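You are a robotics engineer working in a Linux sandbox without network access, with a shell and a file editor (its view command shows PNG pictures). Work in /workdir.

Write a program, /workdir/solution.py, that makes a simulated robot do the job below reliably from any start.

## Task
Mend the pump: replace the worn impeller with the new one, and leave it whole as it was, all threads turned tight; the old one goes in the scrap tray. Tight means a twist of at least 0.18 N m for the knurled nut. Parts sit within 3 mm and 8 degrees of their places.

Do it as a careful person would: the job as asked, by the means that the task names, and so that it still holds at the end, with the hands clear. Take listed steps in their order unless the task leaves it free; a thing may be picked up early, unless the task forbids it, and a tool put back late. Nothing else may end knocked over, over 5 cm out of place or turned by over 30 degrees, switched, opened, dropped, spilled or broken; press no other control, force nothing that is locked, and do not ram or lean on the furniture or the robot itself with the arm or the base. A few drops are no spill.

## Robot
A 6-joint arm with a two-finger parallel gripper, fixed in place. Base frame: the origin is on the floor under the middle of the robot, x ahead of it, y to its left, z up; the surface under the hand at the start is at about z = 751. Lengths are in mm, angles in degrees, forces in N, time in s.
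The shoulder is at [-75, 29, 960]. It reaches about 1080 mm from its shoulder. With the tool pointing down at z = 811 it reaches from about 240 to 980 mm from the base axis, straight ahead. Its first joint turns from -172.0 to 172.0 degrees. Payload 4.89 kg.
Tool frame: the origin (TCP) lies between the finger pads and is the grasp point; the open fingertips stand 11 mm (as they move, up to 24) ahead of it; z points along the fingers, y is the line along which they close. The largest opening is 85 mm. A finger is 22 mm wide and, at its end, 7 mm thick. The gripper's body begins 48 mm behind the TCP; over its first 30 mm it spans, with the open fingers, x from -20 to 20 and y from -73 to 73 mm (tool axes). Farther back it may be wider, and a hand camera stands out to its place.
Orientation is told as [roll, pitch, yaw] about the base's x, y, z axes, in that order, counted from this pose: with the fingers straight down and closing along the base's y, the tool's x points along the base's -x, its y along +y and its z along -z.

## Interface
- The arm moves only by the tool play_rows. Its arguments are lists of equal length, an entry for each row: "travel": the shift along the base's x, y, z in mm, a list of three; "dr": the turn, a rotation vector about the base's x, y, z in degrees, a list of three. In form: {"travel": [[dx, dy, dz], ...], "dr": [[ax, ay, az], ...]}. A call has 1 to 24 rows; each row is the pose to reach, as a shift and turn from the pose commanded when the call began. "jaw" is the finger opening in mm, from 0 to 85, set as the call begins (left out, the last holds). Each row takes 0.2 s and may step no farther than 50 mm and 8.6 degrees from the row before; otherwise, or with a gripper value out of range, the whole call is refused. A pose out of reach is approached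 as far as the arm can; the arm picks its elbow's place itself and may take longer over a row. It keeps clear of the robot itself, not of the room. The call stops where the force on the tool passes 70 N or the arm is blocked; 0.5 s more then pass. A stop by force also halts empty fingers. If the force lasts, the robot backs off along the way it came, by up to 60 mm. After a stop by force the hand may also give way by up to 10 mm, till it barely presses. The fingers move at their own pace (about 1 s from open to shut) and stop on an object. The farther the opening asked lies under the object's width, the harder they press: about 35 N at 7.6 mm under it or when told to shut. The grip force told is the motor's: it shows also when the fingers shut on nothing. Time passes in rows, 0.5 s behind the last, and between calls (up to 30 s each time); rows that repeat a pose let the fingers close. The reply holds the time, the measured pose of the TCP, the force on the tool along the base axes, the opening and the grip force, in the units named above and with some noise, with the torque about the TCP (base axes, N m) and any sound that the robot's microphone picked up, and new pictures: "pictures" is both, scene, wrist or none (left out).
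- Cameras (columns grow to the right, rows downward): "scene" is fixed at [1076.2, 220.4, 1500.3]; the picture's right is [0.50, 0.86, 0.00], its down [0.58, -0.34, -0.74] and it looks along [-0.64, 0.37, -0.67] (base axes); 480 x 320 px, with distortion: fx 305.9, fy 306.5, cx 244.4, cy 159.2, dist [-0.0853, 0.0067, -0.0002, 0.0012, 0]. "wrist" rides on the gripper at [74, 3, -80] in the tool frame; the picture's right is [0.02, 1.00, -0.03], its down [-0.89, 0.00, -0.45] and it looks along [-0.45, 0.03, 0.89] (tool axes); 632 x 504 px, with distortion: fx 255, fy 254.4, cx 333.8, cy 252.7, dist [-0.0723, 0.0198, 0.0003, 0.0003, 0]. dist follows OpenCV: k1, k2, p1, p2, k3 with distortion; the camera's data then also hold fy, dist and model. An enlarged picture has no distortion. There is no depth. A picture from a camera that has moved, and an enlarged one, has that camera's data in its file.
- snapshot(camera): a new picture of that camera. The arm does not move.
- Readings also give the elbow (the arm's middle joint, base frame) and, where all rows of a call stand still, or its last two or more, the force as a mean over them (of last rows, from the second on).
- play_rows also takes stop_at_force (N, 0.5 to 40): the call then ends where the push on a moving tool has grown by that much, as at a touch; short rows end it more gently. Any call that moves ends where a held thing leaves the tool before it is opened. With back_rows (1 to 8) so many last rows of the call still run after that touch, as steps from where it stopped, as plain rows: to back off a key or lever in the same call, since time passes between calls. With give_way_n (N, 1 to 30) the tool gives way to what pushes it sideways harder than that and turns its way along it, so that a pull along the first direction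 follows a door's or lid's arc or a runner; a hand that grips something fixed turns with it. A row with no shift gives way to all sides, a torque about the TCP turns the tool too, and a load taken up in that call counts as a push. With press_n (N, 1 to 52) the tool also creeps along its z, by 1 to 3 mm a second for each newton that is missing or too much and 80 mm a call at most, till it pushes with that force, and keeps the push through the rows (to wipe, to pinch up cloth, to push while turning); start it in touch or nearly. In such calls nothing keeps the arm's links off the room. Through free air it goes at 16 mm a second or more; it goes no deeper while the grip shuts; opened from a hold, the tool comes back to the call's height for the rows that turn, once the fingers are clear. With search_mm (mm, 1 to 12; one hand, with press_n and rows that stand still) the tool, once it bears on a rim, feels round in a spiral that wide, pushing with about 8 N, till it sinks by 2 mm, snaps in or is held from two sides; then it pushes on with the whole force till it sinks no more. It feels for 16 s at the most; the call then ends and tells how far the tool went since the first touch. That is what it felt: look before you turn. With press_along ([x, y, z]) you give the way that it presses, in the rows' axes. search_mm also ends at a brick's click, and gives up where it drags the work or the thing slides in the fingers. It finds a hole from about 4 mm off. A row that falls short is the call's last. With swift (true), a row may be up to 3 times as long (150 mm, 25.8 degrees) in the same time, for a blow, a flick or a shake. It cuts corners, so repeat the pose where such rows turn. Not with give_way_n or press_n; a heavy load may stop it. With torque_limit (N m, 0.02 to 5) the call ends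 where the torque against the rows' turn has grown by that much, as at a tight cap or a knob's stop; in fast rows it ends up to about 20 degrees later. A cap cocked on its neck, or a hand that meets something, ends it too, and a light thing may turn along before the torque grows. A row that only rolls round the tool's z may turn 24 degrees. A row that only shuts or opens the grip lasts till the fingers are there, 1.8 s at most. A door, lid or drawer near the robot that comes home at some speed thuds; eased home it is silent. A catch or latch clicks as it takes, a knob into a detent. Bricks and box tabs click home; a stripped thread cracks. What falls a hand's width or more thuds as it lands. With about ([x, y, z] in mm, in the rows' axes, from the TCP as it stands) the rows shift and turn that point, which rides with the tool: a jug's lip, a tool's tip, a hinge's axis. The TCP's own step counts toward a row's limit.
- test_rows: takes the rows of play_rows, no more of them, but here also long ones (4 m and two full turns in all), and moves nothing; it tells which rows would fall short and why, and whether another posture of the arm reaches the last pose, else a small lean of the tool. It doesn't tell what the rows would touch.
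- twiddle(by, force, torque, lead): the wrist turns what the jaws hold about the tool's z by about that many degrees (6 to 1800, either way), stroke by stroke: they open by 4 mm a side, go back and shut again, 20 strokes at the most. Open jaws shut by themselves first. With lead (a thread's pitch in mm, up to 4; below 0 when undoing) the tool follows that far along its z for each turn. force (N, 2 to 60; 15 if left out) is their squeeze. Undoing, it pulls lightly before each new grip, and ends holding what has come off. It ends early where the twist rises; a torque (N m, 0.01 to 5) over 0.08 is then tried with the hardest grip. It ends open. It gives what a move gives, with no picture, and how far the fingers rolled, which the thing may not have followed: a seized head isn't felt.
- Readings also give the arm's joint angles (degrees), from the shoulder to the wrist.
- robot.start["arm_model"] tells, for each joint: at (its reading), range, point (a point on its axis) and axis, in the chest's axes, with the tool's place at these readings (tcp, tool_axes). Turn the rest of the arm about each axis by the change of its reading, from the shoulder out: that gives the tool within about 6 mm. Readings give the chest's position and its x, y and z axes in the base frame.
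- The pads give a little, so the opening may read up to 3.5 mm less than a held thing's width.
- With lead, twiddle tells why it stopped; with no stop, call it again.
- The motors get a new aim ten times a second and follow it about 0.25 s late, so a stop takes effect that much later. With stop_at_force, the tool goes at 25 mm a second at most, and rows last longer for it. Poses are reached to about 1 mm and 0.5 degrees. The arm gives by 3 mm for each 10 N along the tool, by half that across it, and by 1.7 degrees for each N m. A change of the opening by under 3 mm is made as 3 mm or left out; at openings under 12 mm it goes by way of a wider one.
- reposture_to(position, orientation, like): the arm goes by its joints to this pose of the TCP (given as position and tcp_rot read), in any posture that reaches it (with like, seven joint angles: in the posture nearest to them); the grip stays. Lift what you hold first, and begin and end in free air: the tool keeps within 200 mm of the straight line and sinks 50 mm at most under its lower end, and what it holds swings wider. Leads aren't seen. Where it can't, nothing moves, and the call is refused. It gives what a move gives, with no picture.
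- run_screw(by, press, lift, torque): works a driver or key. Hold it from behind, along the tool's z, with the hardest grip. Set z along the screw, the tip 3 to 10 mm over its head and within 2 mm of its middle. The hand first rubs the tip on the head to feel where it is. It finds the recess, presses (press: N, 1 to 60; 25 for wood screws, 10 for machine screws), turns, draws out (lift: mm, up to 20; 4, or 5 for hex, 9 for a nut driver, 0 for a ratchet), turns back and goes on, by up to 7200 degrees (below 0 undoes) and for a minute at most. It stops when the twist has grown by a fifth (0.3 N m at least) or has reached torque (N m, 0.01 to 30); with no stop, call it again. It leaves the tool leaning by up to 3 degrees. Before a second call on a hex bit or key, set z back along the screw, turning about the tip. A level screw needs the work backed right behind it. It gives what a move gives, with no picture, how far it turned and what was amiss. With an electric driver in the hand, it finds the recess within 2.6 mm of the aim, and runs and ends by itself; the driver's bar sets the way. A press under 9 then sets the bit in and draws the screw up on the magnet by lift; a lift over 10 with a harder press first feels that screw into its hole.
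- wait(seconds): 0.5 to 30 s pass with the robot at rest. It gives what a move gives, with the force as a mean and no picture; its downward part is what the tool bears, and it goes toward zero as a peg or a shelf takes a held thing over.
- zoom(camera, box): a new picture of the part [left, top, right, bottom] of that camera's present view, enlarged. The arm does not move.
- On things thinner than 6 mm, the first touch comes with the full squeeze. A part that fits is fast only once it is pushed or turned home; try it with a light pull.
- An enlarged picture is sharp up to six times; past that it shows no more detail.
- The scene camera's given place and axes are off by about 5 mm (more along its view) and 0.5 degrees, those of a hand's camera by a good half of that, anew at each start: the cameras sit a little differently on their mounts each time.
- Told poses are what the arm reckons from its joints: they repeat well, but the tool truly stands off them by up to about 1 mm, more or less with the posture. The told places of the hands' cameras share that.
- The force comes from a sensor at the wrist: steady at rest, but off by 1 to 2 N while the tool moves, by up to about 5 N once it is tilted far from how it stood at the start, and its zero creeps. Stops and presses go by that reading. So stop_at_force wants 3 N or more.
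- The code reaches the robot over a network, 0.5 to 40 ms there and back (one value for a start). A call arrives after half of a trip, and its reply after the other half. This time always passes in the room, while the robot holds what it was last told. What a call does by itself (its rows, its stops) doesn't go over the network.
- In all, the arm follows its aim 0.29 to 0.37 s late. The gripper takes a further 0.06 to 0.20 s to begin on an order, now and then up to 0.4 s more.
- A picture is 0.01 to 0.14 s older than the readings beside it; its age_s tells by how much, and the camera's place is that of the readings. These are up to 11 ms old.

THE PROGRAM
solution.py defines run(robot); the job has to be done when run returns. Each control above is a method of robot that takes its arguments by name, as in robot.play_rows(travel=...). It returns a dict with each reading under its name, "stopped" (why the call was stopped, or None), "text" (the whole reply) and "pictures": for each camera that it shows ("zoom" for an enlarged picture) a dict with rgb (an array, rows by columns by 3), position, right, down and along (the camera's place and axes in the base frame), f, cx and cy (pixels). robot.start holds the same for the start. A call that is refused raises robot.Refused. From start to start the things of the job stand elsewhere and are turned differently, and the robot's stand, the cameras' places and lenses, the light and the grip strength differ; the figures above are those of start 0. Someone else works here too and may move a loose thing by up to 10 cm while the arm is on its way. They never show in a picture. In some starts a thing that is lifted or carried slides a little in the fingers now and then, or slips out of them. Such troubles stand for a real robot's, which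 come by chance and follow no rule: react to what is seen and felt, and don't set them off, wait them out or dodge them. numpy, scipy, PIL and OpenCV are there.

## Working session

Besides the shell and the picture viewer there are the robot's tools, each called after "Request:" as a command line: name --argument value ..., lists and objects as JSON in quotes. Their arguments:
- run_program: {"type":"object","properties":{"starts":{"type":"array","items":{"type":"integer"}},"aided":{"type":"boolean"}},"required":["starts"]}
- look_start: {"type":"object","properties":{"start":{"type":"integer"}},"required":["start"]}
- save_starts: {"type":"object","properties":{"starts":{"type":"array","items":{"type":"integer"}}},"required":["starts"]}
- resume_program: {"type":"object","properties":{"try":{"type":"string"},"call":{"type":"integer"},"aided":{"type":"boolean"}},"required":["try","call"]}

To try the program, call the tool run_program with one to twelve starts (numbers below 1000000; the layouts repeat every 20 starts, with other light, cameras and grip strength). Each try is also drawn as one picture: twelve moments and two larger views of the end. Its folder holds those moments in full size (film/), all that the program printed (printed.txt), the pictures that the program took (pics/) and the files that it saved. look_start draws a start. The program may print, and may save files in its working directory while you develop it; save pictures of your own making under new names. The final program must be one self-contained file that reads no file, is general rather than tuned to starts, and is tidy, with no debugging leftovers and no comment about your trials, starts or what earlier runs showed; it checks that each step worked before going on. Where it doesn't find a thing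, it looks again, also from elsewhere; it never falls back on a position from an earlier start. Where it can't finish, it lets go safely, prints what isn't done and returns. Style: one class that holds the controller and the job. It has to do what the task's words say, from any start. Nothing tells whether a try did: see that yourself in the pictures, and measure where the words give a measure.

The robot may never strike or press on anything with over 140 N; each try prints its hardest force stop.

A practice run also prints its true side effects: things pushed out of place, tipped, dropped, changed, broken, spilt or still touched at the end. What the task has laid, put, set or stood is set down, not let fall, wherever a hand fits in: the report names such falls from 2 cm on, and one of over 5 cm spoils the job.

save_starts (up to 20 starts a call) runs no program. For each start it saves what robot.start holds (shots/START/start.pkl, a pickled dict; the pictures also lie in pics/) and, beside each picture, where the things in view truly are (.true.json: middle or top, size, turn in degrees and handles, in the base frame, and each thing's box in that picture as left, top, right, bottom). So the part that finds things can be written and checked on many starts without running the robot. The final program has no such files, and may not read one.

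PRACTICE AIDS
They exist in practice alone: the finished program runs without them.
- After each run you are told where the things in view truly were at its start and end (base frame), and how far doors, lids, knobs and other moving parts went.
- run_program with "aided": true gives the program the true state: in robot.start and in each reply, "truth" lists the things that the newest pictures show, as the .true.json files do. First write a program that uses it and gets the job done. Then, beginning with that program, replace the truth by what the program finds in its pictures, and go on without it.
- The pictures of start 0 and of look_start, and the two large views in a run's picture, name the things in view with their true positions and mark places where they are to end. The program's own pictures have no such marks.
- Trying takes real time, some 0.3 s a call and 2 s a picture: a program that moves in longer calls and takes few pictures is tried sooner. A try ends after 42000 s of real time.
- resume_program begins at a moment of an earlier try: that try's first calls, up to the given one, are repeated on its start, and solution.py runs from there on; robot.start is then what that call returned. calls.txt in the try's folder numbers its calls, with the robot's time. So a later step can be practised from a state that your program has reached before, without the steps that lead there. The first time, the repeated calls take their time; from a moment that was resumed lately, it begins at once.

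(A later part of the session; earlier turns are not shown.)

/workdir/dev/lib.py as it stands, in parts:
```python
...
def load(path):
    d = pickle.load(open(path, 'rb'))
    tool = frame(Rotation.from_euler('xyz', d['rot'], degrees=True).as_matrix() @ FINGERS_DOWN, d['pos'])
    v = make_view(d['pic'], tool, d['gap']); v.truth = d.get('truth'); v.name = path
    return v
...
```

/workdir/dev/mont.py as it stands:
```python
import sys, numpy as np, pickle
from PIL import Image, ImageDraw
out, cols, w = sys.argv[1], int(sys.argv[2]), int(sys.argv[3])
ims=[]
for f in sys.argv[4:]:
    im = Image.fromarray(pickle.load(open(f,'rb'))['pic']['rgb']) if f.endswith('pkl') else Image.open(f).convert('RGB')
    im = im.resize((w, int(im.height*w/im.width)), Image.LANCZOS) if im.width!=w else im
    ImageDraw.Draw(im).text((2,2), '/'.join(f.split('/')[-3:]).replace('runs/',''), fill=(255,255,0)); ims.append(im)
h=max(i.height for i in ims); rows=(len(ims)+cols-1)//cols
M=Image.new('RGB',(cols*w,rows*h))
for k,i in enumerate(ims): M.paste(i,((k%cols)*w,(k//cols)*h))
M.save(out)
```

Request:
run_program --starts '[1,2,4,5,6,10,13,14,15,16,18,19]' --aided true

```text
start 1: the program ran to its end; ended at 503 s after 338 calls; force stops 0; side effects: sp impeller old was dropped, not set down; sp cover was dropped, not set down; sp nut2 was dropped, not set down; sp nut1 was dropped, not set down; sp nut3 was dropped, not set down; picture: runs/011_start1/film.png
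truly, at the start (base frame, mm): new impeller middle [744.0, 427.0, 777.0], turned -81.0 degrees; intake cover middle [532.0, 511.0, 893.0], turned -14.0 degrees; knurled nut middle [545.0, 563.0, 893.0], turned 119.0 degrees; knurled nut middle [469.0, 484.0, 893.0], turned -166.0 degrees; knurled nut middle [576.0, 457.0, 891.0], turned -14.0 degrees; scrap top [365.0, 520.0, 765.0], turned -27.0 degrees
truly, at the end (base frame, mm): 
rim 877.8418519459136 [[878.0, 908.0]] 30.015420849797515
nut00 out at 141/142 r 104 b -84 h 8 tilt 0
nut10 out at 39/40 r 79 b -119 h 17 tilt 0
nut20 out at 5/32 r 159 b -37 h 12 tilt 90
worn out at 97/98 r 200 b -165 h 31 tilt 144
new in at 15/98 r 17 b -3 h 145 tilt 8
cover unseen

start 2: the program ran to its end; ended at 523 s after 341 calls; force stops 0; side effects: sp nut1 was dropped, not set down; sp nut2 was dropped, not set down; sp nut3 was dropped, not set down; sp cover was dropped, not set down; picture: runs/011_start2/film.png
truly, at the start (base frame, mm): new impeller middle [679.0, 607.0, 777.0], turned 13.0 degrees; intake cover middle [452.0, 597.0, 889.0], turned 18.0 degrees; knurled nut middle [436.0, 646.0, 888.0], turned 18.0 degrees; knurled nut middle [414.0, 542.0, 889.0], turned -69.0 degrees; knurled nut middle [515.0, 575.0, 888.0], turned 18.0 degrees; scrap top [291.0, 572.0, 767.0], turned 162.0 degrees
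truly, at the end (base frame, mm): 
rim 874.4360580511443 [[875.0, 904.0]] 29.02121474199656
nut00 in at 0/134 r 61 b 90 h 140 tilt 0
nut01 out at 117/134 r 109 b -119 h 11 tilt 42
nut10 unseen
nut20 unseen
worn unseen
new unseen
cover unseen

start 4: the program ran to its end; ended at 415 s after 255 calls; force stops 0; side effects: sp nut1 is still touched; picture: runs/011_start4/film.png
truly, at the start (base frame, mm): new impeller middle [612.0, -611.0, 781.0], turned 178.0 degrees; intake cover middle [643.0, -367.0, 897.0], turned -84.0 degrees; knurled nut middle [696.0, -361.0, 896.0], turned -84.0 degrees; knurled nut middle [595.0, -317.0, 897.0], turned -129.0 degrees; knurled nut middle [607.0, -427.0, 896.0], turned -84.0 degrees; scrap top [634.0, -203.0, 770.0], turned -123.0 degrees; scrap tray middle [634.0, -203.0, 777.0], turned -123.0 degrees; spare sump pump middle [643.0, -388.0, 835.0], turned -84.0 degrees; pump work board middle [650.0, -360.0, 761.0], turned -84.0 degrees
truly, at the end (base frame, mm): new impeller middle [612.0, -611.0, 781.0], turned 178.0 degrees; intake cover middle [643.0, -367.0, 897.0], turned -83.0 degrees; knurled nut middle [672.0, -363.0, 896.0], turned -59.0 degrees; knurled nut middle [674.0, -175.0, 778.0], turned 166.0 degrees; knurled nut middle [439.0, -454.0, 769.0], turned 13.0 degrees; scrap top [636.0, -201.0, 770.0], turned -122.0 degrees; spare sump pump middle [643.0, -388.0, 835.0], turned -83.0 degrees; pump work board middle [650.0, -360.0, 761.0], turned -84.0 degrees; scrap tray middle [636.0, -201.0, 777.0], turned -122.0 degrees; sump pump leaflet middle [904.0, -372.0, 889.0], turned -72.0 degrees
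rim 882.5108969435393 [[882.0, 912.0]] 30.14637584970939
nut00 in at 85/142 r 40 b 92 h 139 tilt 0
x: the fingers met something above the first nut
nut10 out at 0/32 r 198 b 161 h 21 tilt 0
nut20 in at 37/42 r 212 b -73 h 12 tilt 90
Traceback (most recent call last):
  File "solution.py", line 1413, in run
    try: _main(job, rec)
         ~~~~~^^^^^^^^^^
  File "solution.py", line 1471, in _main
    job.sight_pump(); job.grasp(job.cover); job.rise(30, step=3); job.cover.on_pump = False
                      ~~~~~~~~~^^^^^^^^^^^
  File "solution.py", line 1386, in g
    try: r = f(*a, **k)
             ~^^^^^^^^^
  File "solution.py", line 992, in grasp
    raise RuntimeError(f"the fingers met something above the {part.name}")
RuntimeError: the fingers met something above the cover

start 5: the program ran to its end; ended at 408 s after 254 calls; force stops 0; side effects: sp nut1 is still touched; picture: runs/011_start5/film.png
truly, at the start (base frame, mm): new impeller middle [703.0, 520.0, 769.0], turned -146.0 degrees; intake cover middle [456.0, 602.0, 885.0], turned -5.0 degrees; knurled nut middle [461.0, 655.0, 883.0], turned -5.0 degrees; knurled nut middle [398.0, 565.0, 884.0], turned -163.0 degrees; knurled nut middle [507.0, 555.0, 884.0], turned -50.0 degrees; scrap top [292.0, 586.0, 758.0], turned 171.0 degrees
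truly, at the end (base frame, mm): new impeller middle [704.0, 520.0, 769.0], turned -146.0 degrees; intake cover middle [457.0, 603.0, 885.0], turned -5.0 degrees; knurled nut middle [455.0, 635.0, 883.0], turned -14.0 degrees; knurled nut middle [394.0, 522.0, 767.0], turned -24.0 degrees; knurled nut middle [470.0, 396.0, 758.0], turned 43.0 degrees; scrap top [292.0, 586.0, 758.0], turned 171.0 degrees; spare sump pump middle [477.0, 598.0, 823.0], turned -5.0 degrees; pump work board middle [476.0, 586.0, 750.0], turned -3.0 degrees; scrap tray middle [292.0, 586.0, 765.0], turned 171.0 degrees; sump pump leaflet middle [538.0, 835.0, 878.0], turned -7.0 degrees
rim 869.868482908585 [[870.0, 900.0]] 29.988789884747273
nut00 in at 20/142 r 42 b 97 h 138 tilt 0
x: the fingers met something above the first nut
nut10 in at 30/36 r 93 b -126 h 22 tilt 90
nut20 out at 24/34 r 197 b -80 h 13 tilt 90
Traceback (most recent call last):
  File "solution.py", line 1413, in run
    try: _main(job, rec)
         ~~~~~^^^^^^^^^^
  File "solution.py", line 1471, in _main
    job.sight_pump(); job.grasp(job.cover); job.rise(30, step=3); job.cover.on_pump = False
                      ~~~~~~~~~^^^^^^^^^^^
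  File "solution.py", line 1386, in g
    try: r = f(*a, **k)
             ~^^^^^^^^^
  File "solution.py", line 992, in grasp
    raise RuntimeError(f"the fingers met something above the {part.name}")
RuntimeError: the fingers met something above the cover

start 6: the program ran to its end; ended at 175 s after 112 calls; force stops 0; side effects: none; picture: runs/011_start6/film.png
truly, at the start (base frame, mm): new impeller middle [656.0, -292.0, 777.0], turned -40.0 degrees; intake cover middle [620.0, -60.0, 897.0], turned -94.0 degrees; knurled nut middle [676.0, -64.0, 896.0], turned -94.0 degrees; knurled nut middle [581.0, 0.0, 897.0], turned -97.0 degrees; knurled nut middle [572.0, -114.0, 896.0], turned -94.0 degrees; scrap top [588.0, 94.0, 765.0], turned -161.0 degrees
truly, at the end (base frame, mm): new impeller middle [656.0, -292.0, 777.0], turned -40.0 degrees; intake cover middle [620.0, -60.0, 897.0], turned -94.0 degrees; knurled nut middle [577.0, -46.0, 900.0], turned -105.0 degrees; knurled nut middle [581.0, 0.0, 897.0], turned -97.0 degrees; knurled nut middle [572.0, -114.0, 896.0], turned -94.0 degrees; scrap top [588.0, 94.0, 765.0], turned -161.0 degrees; spare sump pump middle [616.0, -82.0, 832.0], turned -94.0 degrees; pump work board middle [616.0, -78.0, 756.0], turned -84.0 degrees; scrap tray middle [588.0, 94.0, 771.0], turned -161.0 degrees; sump pump leaflet middle [869.0, -122.0, 884.0], turned -83.0 degrees
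rim 881.8434025896975 [[881.0, 913.0]] 31.11387020350549
nut00 in at 95/146 r 35 b -106 h 147 tilt 90

start 10: the program ran to its end; ended at 579 s after 393 calls; force stops 0; side effects: sp impeller old was dropped, not set down; picture: runs/011_start10/film.png
truly, at the start (base frame, mm): new impeller middle [608.0, 580.0, 777.0], turned -80.0 degrees; intake cover middle [377.0, 647.0, 900.0], turned -2.0 degrees; knurled nut middle [379.0, 703.0, 898.0], turned -2.0 degrees; knurled nut middle [317.0, 605.0, 898.0], turned -2.0 degrees; knurled nut middle [433.0, 600.0, 899.0], turned 69.0 degrees; scrap top [221.0, 600.0, 765.0], turned -77.0 degrees
truly, at the end (base frame, mm): new impeller middle [405.0, 636.0, 906.0], turned -80.0 degrees; intake cover middle [399.0, 527.0, 793.0], turned 35.0 degrees; knurled nut middle [347.0, 448.0, 761.0], turned -22.0 degrees; knurled nut middle [335.0, 534.0, 774.0], turned 140.0 degrees; worn impeller middle [1.0, 889.0, 763.0], turned 89.0 degrees; scrap top [221.0, 600.0, 765.0], turned -77.0 degrees; spare sump pump middle [398.0, 644.0, 834.0], turned -2.0 degrees; pump work board middle [389.0, 621.0, 757.0], turned 1.0 degrees; scrap tray middle [221.0, 600.0, 772.0], turned -77.0 degrees; sump pump leaflet middle [410.0, 849.0, 885.0], turned 2.0 degrees
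rim 884.0193137316708 [[884.0, 916.0]] 31.73795906169234
nut00 in at 93/148 r 20 b -90 h 172 tilt 0
nut10 out at 7/44 r 67 b -150 h 151 tilt 0
nut11 out at 0/44 r 110 b -109 h 21 tilt 90
nut20 in at 12/30 r 102 b -61 h 20 tilt 45
worn out at 78/104 r 452 b 148 h 10 tilt 89
new in at 48/104 r 54 b -5 h 160 tilt 20
cover in at 101/114 r 112 b -76 h 40 tilt 20

start 13: the program ran to its end; ended at 573 s after 381 calls; force stops 0; side effects: sp impeller old was dropped, not set down; sp nut3 was dropped, not set down; sp nut1 was dropped, not set down; sp nut2 was dropped, not set down; picture: runs/011_start13/film.png
truly, at the start (base frame, mm): new impeller middle [708.0, 723.0, 775.0], turned -123.0 degrees; intake cover middle [468.0, 671.0, 896.0], turned 20.0 degrees; knurled nut middle [449.0, 723.0, 894.0], turned 20.0 degrees; knurled nut middle [429.0, 610.0, 894.0], turned 20.0 degrees; knurled nut middle [536.0, 649.0, 894.0], turned 20.0 degrees; scrap top [326.0, 649.0, 764.0], turned -74.0 degrees; scrap tray middle [326.0, 649.0, 771.0], turned -74.0 degrees; spare sump pump middle [489.0, 676.0, 831.0], turned 20.0 degrees
truly, at the end (base frame, mm): new impeller middle [385.0, 470.0, 770.0], turned 88.0 degrees; intake cover middle [474.0, 649.0, 906.0], turned 12.0 degrees; knurled nut middle [384.0, 728.0, 768.0], turned 47.0 degrees; knurled nut middle [434.0, 598.0, 773.0], turned -7.0 degrees; knurled nut middle [645.0, 546.0, 759.0], turned -47.0 degrees; worn impeller middle [279.0, 652.0, 792.0], turned -8.0 degrees; scrap top [325.0, 649.0, 764.0], turned -74.0 degrees; spare sump pump middle [489.0, 676.0, 831.0], turned 20.0 degrees; pump work board middle [484.0, 657.0, 755.0], turned 3.0 degrees; scrap tray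 middle [325.0, 649.0, 771.0], turned -74.0 degrees; sump pump leaflet middle [438.0, 904.0, 883.0], turned -1.0 degrees
rim 879.9950484581705 [[880.0, 911.0]] 31.262224334934174
nut00 out at 42/144 r 110 b 123 h 17 tilt 180
nut10 out at 23/24 r 73 b -140 h 22 tilt 90
nut20 in at 14/54 r 208 b -53 h 8 tilt 180
worn out at 95/102 r 192 b 163 h 41 tilt 22
new in at 88/102 r 209 b -134 h 19 tilt 146
cover out at 30/112 r 12 b -96 h 155 tilt 12

start 14: the program ran to its end; ended at 505 s after 346 calls; force stops 0; side effects: sp impeller old was dropped, not set down; picture: runs/011_start14/film.png
truly, at the start (base frame, mm): new impeller middle [658.0, 572.0, 781.0], turned -81.0 degrees; intake cover middle [472.0, 563.0, 890.0], turned 1.0 degrees; knurled nut middle [471.0, 613.0, 888.0], turned 1.0 degrees; knurled nut middle [421.0, 522.0, 889.0], turned 114.0 degrees; knurled nut middle [525.0, 525.0, 890.0], turned -146.0 degrees; scrap top [312.0, 557.0, 770.0], turned 10.0 degrees; spare sump pump middle [491.0, 561.0, 831.0], turned 1.0 degrees; scrap tray middle [312.0, 557.0, 777.0], turned 10.0 degrees; pump work board middle [488.0, 571.0, 762.0], turned 3.0 degrees
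truly, at the end (base frame, mm): new impeller middle [591.0, 493.0, 783.0], turned -176.0 degrees; intake cover middle [479.0, 315.0, 772.0], turned 31.0 degrees; knurled nut middle [376.0, 619.0, 777.0], turned -110.0 degrees; knurled nut middle [411.0, 589.0, 775.0], turned -42.0 degrees; knurled nut middle [542.0, 445.0, 766.0], turned -131.0 degrees; worn impeller middle [403.0, 553.0, 805.0], turned 67.0 degrees; scrap top [309.0, 556.0, 770.0], turned 11.0 degrees; spare sump pump middle [492.0, 562.0, 831.0], turned 2.0 degrees; pump work board middle [488.0, 571.0, 762.0], turned 3.0 degrees; scrap tray middle [309.0, 556.0, 777.0], turned 11.0 degrees
rim 875.4277196344967 [[875.0, 904.0]] 28.229553158809065
nut00 out at 40/132 r 116 b 144 h 19 tilt 45
nut10 in at 6/26 r 71 b 148 h 17 tilt 180
nut20 in at 30/42 r 129 b -59 h 8 tilt 0
worn out at 67/92 r 65 b -169 h 46 tilt 82
new in at 64/92 r 133 b -29 h 25 tilt 126
cover out at 65/106 r 238 b -91 h 14 tilt 180

start 15: the program ran to its end; ended at 398 s after 240 calls; force stops 0; side effects: sp nut1 on the floor; sp nut3 was dropped, not set down; sp nut1 was dropped, not set down; sp nut2 was dropped, not set down; picture: runs/011_start15/film.png
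truly, at the start (base frame, mm): new impeller middle [799.0, 457.0, 780.0], turned 82.0 degrees; intake cover middle [594.0, 505.0, 901.0], turned 6.0 degrees; knurled nut middle [588.0, 560.0, 901.0], turned -85.0 degrees; knurled nut middle [541.0, 456.0, 899.0], turned 6.0 degrees; knurled nut middle [655.0, 467.0, 899.0], turned 6.0 degrees; scrap top [441.0, 529.0, 769.0], turned -113.0 degrees; scrap tray middle [441.0, 529.0, 776.0], turned -113.0 degrees
truly, at the end (base frame, mm): 
rim 885.8595687805965 [[885.0, 917.0]] 31.197704014192958
nut00 in at 141/144 r 388 b -144 h -740 tilt 45
nut10 in at 7/26 r 337 b -131 h 11 tilt 90
nut20 unseen
.cover); job.rise(30, step=3); job.cover.on_pump = False
                                            ~~~~~~~~^^^^^^^^^^^^
  File "solution.py", line 632, in rise
    self.move(self.within_reach(shifted(self.tool, height * UP)), step=step)
    ~~~~~~~~~^^^^^^^^^^^^^^^^^^^^^^^^^^^^^^^^^^^^^^^^^^^^^^^^^^^^^^^^^^^^^^^
  File "solution.py", line 613, in move
    if self.play([row[:3, 3] - origin[:3, 3] for row in rows],
       ~~~~~~~~~^^^^^^^^^^^^^^^^^^^^^^^^^^^^^^^^^^^^^^^^^^^^^^
                 [rotation_vector(row[:3, :3] @ origin[:3, :3].T) for row in rows], **options):
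                 ^^^^^^^^^^^^^^^^^^^^^^^^^^^^^^^^^^^^^^^^^^^^^^^^^^^^^^^^^^^^^^^^^^^^^^^^^^^^^
  File "solution.py", line 600, in play
    raise RuntimeError(f"the arm was stopped ({stopped})")
RuntimeError: the arm was stopped (stopped in row 10: the held thing left the tool; the commanded pose is now the measured one)

start 16: the program ran to its end; ended at 527 s after 345 calls; force stops 0; side effects: none; picture: runs/011_start16/film.png
truly, at the start (base frame, mm): new impeller middle [596.0, -397.0, 768.0], turned -92.0 degrees; intake cover middle [614.0, -160.0, 884.0], turned -77.0 degrees; knurled nut middle [666.0, -148.0, 883.0], turned -77.0 degrees; knurled nut middle [561.0, -115.0, 884.0], turned 30.0 degrees; knurled nut middle [586.0, -223.0, 883.0], turned 51.0 degrees; scrap top [604.0, -7.0, 757.0], turned -167.0 degrees; spare sump pump middle [617.0, -180.0, 822.0], turned -77.0 degrees
truly, at the end (base frame, mm): new impeller middle [596.0, -397.0, 768.0], turned -92.0 degrees; intake cover middle [383.0, -193.0, 759.0], turned -85.0 degrees; knurled nut middle [460.0, -286.0, 752.0], turned 120.0 degrees; knurled nut middle [628.0, -77.0, 764.0], turned 37.0 degrees; worn impeller middle [605.0, -141.0, 889.0], turned -76.0 degrees; scrap top [603.0, -4.0, 757.0], turned -167.0 degrees; spare sump pump middle [617.0, -180.0, 822.0], turned -77.0 degrees; pump work board middle [631.0, -176.0, 748.0], turned -84.0 degrees; scrap tray middle [603.0, -4.0, 765.0], turned -167.0 degrees; sump pump leaflet middle [866.0, -159.0, 876.0], turned -88.0 degrees
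rim 869.5418788847987 [[869.0, 899.0]] 30.015393908681794
nut00 out at 0/142 r 63 b 90 h 143 tilt 0
nut01 in at 0/142 r 64 b 90 h 143 tilt 0
nut10 in at 11/42 r 88 b 151 h 19 tilt 29
nut20 out at 13/30 r 301 b -76 h 7 tilt 0
worn out at 24/98 r 21 b 165 h 144 tilt 8

start 18: the program ran to its end; ended at 395 s after 258 calls; force stops 0; side effects: none; picture: runs/011_start18/film.png
truly, at the start (base frame, mm): new impeller middle [651.0, 634.0, 776.0], turned 33.0 degrees; intake cover middle [408.0, 648.0, 885.0], turned -8.0 degrees; knurled nut middle [415.0, 697.0, 883.0], turned -8.0 degrees; knurled nut middle [352.0, 616.0, 883.0], turned -8.0 degrees; knurled nut middle [454.0, 601.0, 884.0], turned -38.0 degrees; scrap top [260.0, 631.0, 766.0], turned -86.0 degrees; spare sump pump middle [427.0, 643.0, 826.0], turned -8.0 degrees
truly, at the end (base frame, mm): new impeller middle [651.0, 634.0, 776.0], turned 33.0 degrees; intake cover middle [410.0, 648.0, 885.0], turned -8.0 degrees; knurled nut middle [311.0, 475.0, 761.0], turned -18.0 degrees; knurled nut middle [353.0, 612.0, 893.0], turned 89.0 degrees; knurled nut middle [455.0, 602.0, 884.0], turned -38.0 degrees; scrap top [260.0, 631.0, 766.0], turned -86.0 degrees; spare sump pump middle [429.0, 643.0, 826.0], turned -8.0 degrees; scrap tray middle [260.0, 631.0, 773.0], turned -86.0 degrees; pump work board middle [417.0, 651.0, 758.0], turned 6.0 degrees; sump pump leaflet middle [389.0, 889.0, 886.0], turned 11.0 degrees
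rim 870.8166659945449 [[870.0, 899.0]] 28.040606798682987
nut00 out at 0/130 r 60 b 90 h 134 tilt 0
nut01 in at 13/130 r 45 b 85 h 129 tilt 0
nut10 in at 0/48 r 59 b -150 h 134 tilt 0
nut11 in at 5/48 r 61 b -145 h 139 tilt 44

start 19: the program ran to its end; ended at 389 s after 241 calls; force stops 0; side effects: sp nut1 is still touched; picture: runs/011_start19/film.png
truly, at the start (base frame, mm): new impeller middle [836.0, 215.0, 773.0], turned -123.0 degrees; intake cover middle [722.0, 354.0, 891.0], turned -32.0 degrees; knurled nut middle [751.0, 400.0, 890.0], turned 137.0 degrees; knurled nut middle [652.0, 348.0, 891.0], turned 59.0 degrees; knurled nut middle [746.0, 288.0, 889.0], turned -32.0 degrees; scrap top [599.0, 474.0, 761.0], turned 44.0 degrees; spare sump pump middle [739.0, 341.0, 827.0], turned -32.0 degrees; pump work board middle [744.0, 350.0, 753.0], turned -44.0 degrees; scrap tray middle [599.0, 474.0, 768.0], turned 44.0 degrees
truly, at the end (base frame, mm): 
rim 875.7986219294112 [[876.0, 906.0]] 30.75865086558185
nut00 in at 17/144 r 39 b 86 h 141 tilt 0
x: the fingers met something above the first nut
nut10 unseen
nut20 unseen
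Traceback (most recent call last):
  File "solution.py", line 1413, in run
    try: _main(job, rec)
         ~~~~~^^^^^^^^^^
  File "solution.py", line 1471, in _main
    job.sight_pump(); job.grasp(job.cover); job.rise(30, step=3); job.cover.on_pump = False
                      ~~~~~~~~~^^^^^^^^^^^
  File "solution.py", line 1386, in g
    try: r = f(*a, **k)
             ~^^^^^^^^^
  File "solution.py", line 992, in grasp
    raise RuntimeError(f"the fingers met something above the {part.name}")
RuntimeError: the fingers met something above the cover
```

```bash
cd /workdir; grep -h -c "left the tool" runs/011_start*/log.txt | paste -s; grep -B6 "left the tool" runs/011_start15/log.txt | cut -c1-250; grep -h "^! " runs/011_start*/log.txt | sort | uniq -c; for s in 1 2 4 5 6 10 13 14 15 16 18 19; do echo -n "$s: "; grep -h "< check_hold" runs/011_start$s/log.txt | awk '{print $4}' | paste -s; grep "< survey\|< free_spot\|< find_tray" runs/011_start$s/log.txt | head -3 | cut -c1-150 | paste -s; done; python3 - <<'E'
import pickle
for n in ('nut01_wide','nut10_wide'):
    d=pickle.load(open(f'/workdir/runs/011_start2/{n}.pkl','rb')); print(d['truth'])
E
python3 dev/mont.py pics/m.png 3 500 runs/011_start4/hand?.pkl runs/011_start14/hand?.pkl runs/011_start2/nut10_wide.pkl runs/011_start2/nut01_z0.pkl runs/011_start2/nut01_z1.pkl
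```

```text
0	0	0	0	1	0	0	0	0	0	0	0
  c236 zoom pic 30 [113, 114, 540, 454]
    fit pic 30 n 216 [595.17 495.33 885.74] yaw 5.7 tilt 0.1 share 0.69 0.0s
< sight cover [595.17 495.33 885.74] yaw 5.7 tilt 0.1 
  c237 t 390.7 1 [-0.1  0.6 -9.2] [-0.3  0.2 -0. ]  -> [595.4, 494.8, 942.7] [0.0, 0.4, 35.7] j -3.5 F [-1.0, 1.0, 0.1] Tz 0.02 gap 62.4 0.0 
  c238 t 392.8 7 [ -0.2   0.5 -26.9] [ 0.2 -0.3 -0. ] {'stop_at_force': 5} -> [595.2, 495.7, 915.0] [-0.3, 0.0, 35.7] j -3.4 F [-1.0, 0.5, -0.5] Tz 0.01 gap 62.4 0.0 
  c239 t 394.8 1 [0. 0. 0.] [0. 0. 0.] {'jaw': 0} -> [595.2, 495.5, 915.3] [-0.2, -0.1, 35.7] j -3.4 F [-0.6, 1.0, -0.4] Tz 0.02 gap 45.2 30.5 
  c240 t 397.6 10 [ 0.  0. 30.] [0. 0. 0.]  -> [595.3, 495.5, 945.3] [-0.1, -0.2, 35.7] j -3.4 F [-0.8, 0.2, -0.7] Tz 0.0 gap 28.4 1.1 stopped in row 10: the held thing left the tool; the commanded pose is now the measured one
      3 ! grasp the fingers met something above the cover
      3 ! grasp the fingers met something above the first nut
1: 0.41	0.54	0.24
< survey mount [ 2.   -1.38 -3.04  0.35 -0.06 -0.08] scale 1.0569 pump [530.13 500.64 877.84] yaw -13.7 tilt 0.0 table 753.2	< find_tray (array([368.57, 521.38, 784.22]), 122.5365219116211)	< free_spot [502.13 312.64 753.22]
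2: 0.39	0.55	0.37
< survey mount [ 0.16  3.95  1.54 -0.01 -0.15 -0.  ] scale 1.0219 pump [454.61 587.79 874.44] yaw 17.9 tilt 0.0 table 753.6	< find_tray (array([292.82, 575.15, 784.64]), 132.18319702148438)	< free_spot [466.61 395.79 753.64]
4: 
< survey mount [-0.12 -3.02  0.24 -0.02  0.25  0.02] scale 1.0615 pump [ 632.72 -368.52  882.51] yaw -83.5 tilt 0.0 table 757.4	< find_tray (array([ 636.38, -201.87,  788.38]), 119.81542205810547)	< free_spot [ 440.72 -372.52  757.38]
5: 
< survey mount [ 2.13  1.66 -4.39 -0.1   0.4   0.05] scale 1.0559 pump [455.17 591.73 869.87] yaw -5.4 tilt 0.0 table 745.3	< find_tray (array([293.45, 589.2 , 776.35]), 122.72929382324219)	< free_spot [443.17 391.73 745.35]
6: 
< survey mount [-5.03  1.7  -1.26  0.18 -0.06  0.03] scale 1.0956 pump [609.82 -58.5  881.84] yaw -94.9 tilt 0.0 table 753.0	< find_tray (array([590.29,  96.86, 783.99]), 122.69635009765625)	< free_spot [417.82 -22.5  752.99]
10: 0.70	0.48	0.65	1.29
< survey mount [-4.61 -0.99  2.8   0.08  0.03  0.03] scale 1.1175 pump [375.74 636.65 884.02] yaw -2.6 tilt 0.0 table 752.8	< find_tray (array([221.92, 603.73, 783.76]), 127.77203369140625)	< free_spot [395.74 420.65 752.76]
13: 0.24	0.45	0.40	0.70	0.35
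< survey mount [-2.33 -0.86  3.21 -0.08 -0.11  0.02] scale 1.1008 pump [471.43 660.72 880.  ] yaw 19.5 tilt 0.0 table 750.6	< find_tray (array([328.85, 651.17, 781.57]), 125.9556884765625)	< free_spot [479.43 452.72 750.57]
14: 0.47	0.21	0.36
< survey mount [-4.44  3.3   5.92  0.09 -0.11 -0.07] scale 0.9940 pump [472.   552.56 875.43] yaw 1.6 tilt 0.0 table 757.7	< find_tray (array([313.9 , 559.34, 788.68]), 124.61443328857422)	< free_spot [444.   364.56 757.68]
15: 
< survey mount [-0.83 -2.13 -0.53  0.29 -0.18 -0.  ] scale 1.0985 pump [595.39 494.97 885.86] yaw 5.7 tilt 0.0 table 756.7	< find_tray (array([443.88, 532.33, 787.68]), 123.5384750366211)	< free_spot [563.39 302.97 756.68]
16: 0.90	0.54
< survey mount [-4.15  0.55  3.08 -0.12  0.12  0.01] scale 1.0569 pump [ 604.17 -161.84  869.54] yaw -77.3 tilt 0.0 table 744.9	< find_tray (array([605.52,  -5.04, 775.92]), 128.717529296875)	< free_spot [ 424.17 -225.84  744.92]
18: 3.14
< survey mount [-2.58  1.03  2.08  0.28  0.06 -0.  ] scale 0.9873 pump [406.99 638.12 870.82] yaw -8.2 tilt 0.0 table 753.8	< find_tray (array([261.14, 633.91, 784.8 ]), 119.78443908691406)	< free_spot [434.99 450.12 753.8 ]
19: 
< survey mount [-0.71 -5.4  -0.64  0.15  0.2   0.04] scale 1.0831 pump [716.27 345.5  875.8 ] yaw -32.3 tilt 0.0 table 748.3	< find_tray (array([602.26, 476.48, 779.31]), 124.45079040527344)	< free_spot [632.27 173.5  748.31]
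[{'name': 'new impeller', 'centre': [679.0, 607.0, 777.0], 'size': [78.0, 78.0, 29.0], 'yaw': 13.0, 'tilt': 0, 'foot_top_z': [763.0, 792.0]}, {'name': 'intake cover', 'centre': [452.0, 597.0, 889.0], 'size': [128.0, 125.0, 29.0], 'yaw': 18.0, 'tilt': 0, 'foot_top_z': [875.0, 904.0]}, {'name': 'knurled nut', 'centre': [434.0, 480.0, 765.0], 'size': [26.0, 26.0, 17.0], 'yaw': -87.0, 'tilt': 42, 'foot_top_z': [747.0, 784.0]}, {'name': 'knurled nut', 'centre': [414.0, 542.0, 889.0], 'size': [26.0, 26.0, 17.0], 'yaw': -69.0, 'tilt': 0, 'foot_top_z': [881.0, 898.0]}, {'name': 'knurled nut', 'centre': [515.0, 575.0, 888.0], 'size': [26.0, 26.0, 17.0], 'yaw': 18.0, 'tilt': 0, 'foot_top_z': [879.0, 896.0]}, {'name': 'scrap', 'top': [291.0, 572.0, 767.0], 'size': [127.0, 127.0], 'yaw': 162.0}, {'name': 'spare sump pump', 'centre': [471.0, 601.0, 829.0], 'size': [167.0, 128.0, 132.0], 'yaw': 18.0, 'tilt': 0, 'foot_top_z': [763.0, 895.0]}, {'name': 'pump work board', 'centre': [474.0, 584.0, 758.0], 'size': [530.0, 179.0, 9.0], 'yaw': 4.0, 'tilt': 0, 'foot_top_z': [754.0, 763.0]}, {'name': 'sump pump leaflet', 'centre': [439.0, 803.0, 887.0], 'size': [420.0, 193.0, 265.0], 'yaw': 4.0, 'tilt': 0, 'foot_top_z': [754.0, 1019.0]}, {'name': 'scrap tray', 'centre': [291.0, 572.0, 773.0], 'size': [133.0, 133.0, 21.0], 'yaw': 162.0, 'tilt': 0, 'foot_top_z': [763.0, 784.0]}]
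[]
```

View /workdir/pics/m.png

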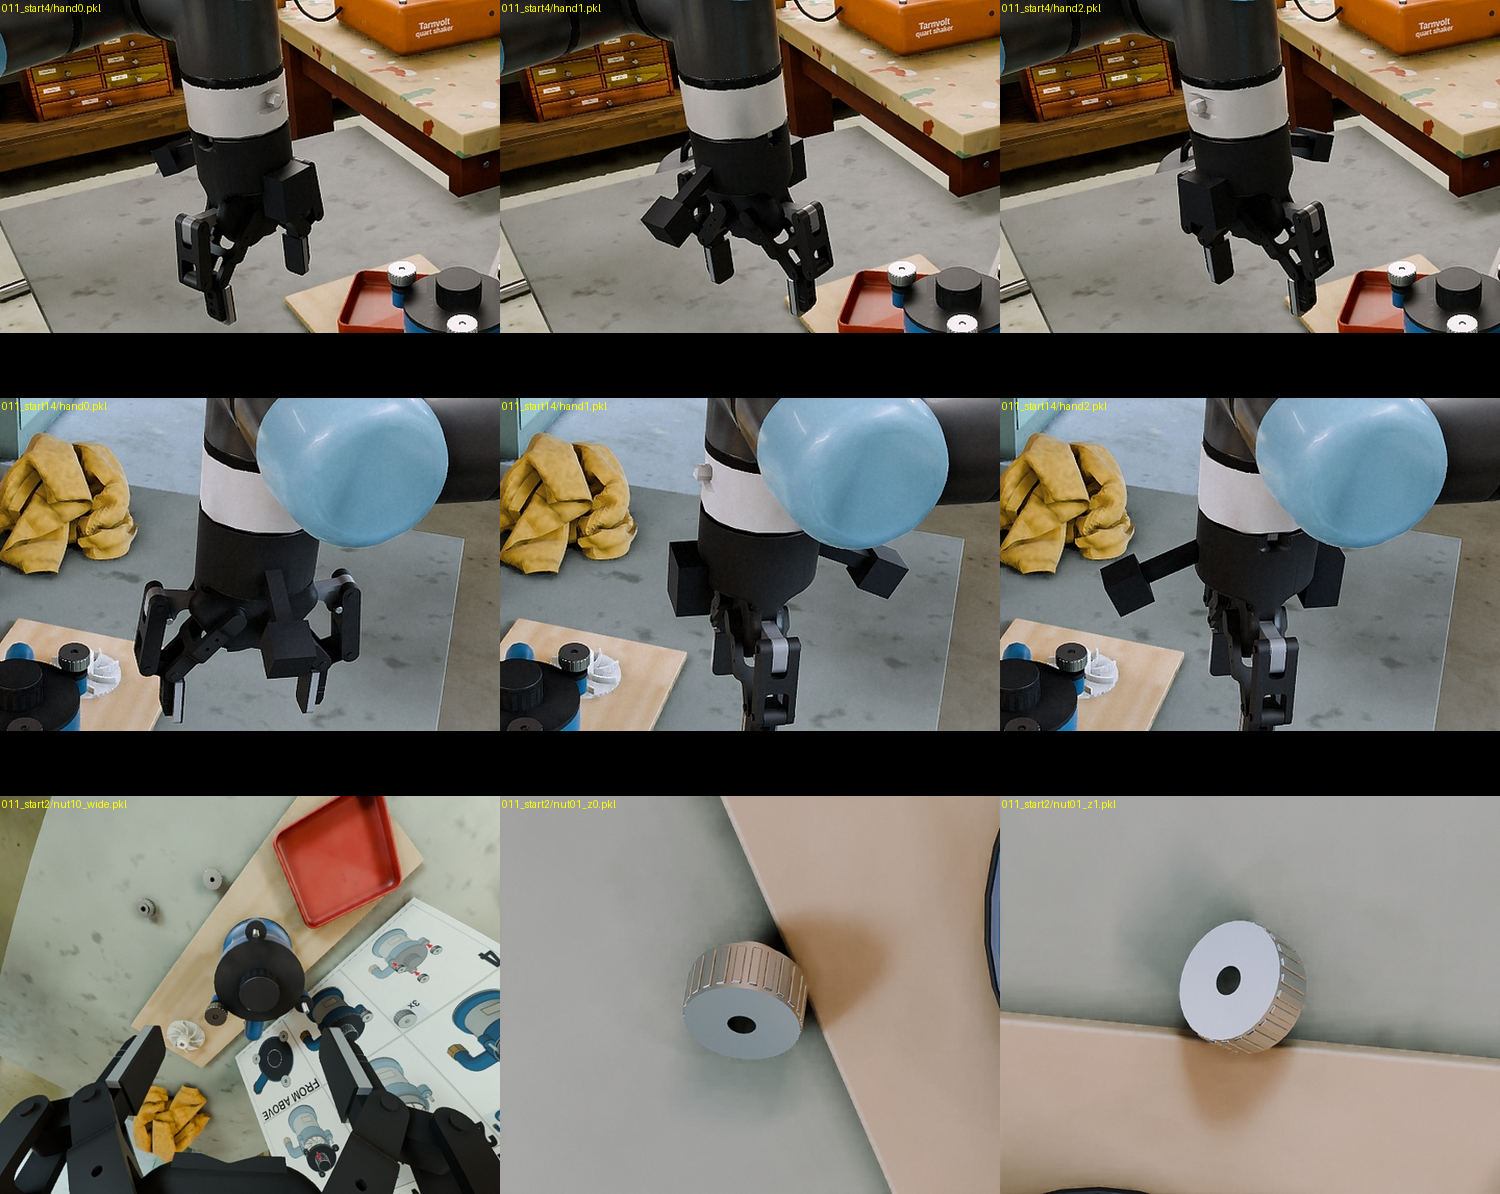

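```bash
cd /workdir && ls runs/011_start*/*_z0.pkl | wc -l; python3 dev/mont.py pics/m.png 4 450 runs/011_start13/{nut00_z0,nut20_z1,nut10_z0,new_z0,new_z1,cover_z0}.pkl runs/011_start14/{worn_z0,new_z0,new_z1,cover_z0}.pkl runs/011_start10/{worn_z0,cover_z0,new_z0}.pkl runs/011_start5/{nut20_z0,nut20_z1,nut00_z0}.pkl
```

```text
45
```

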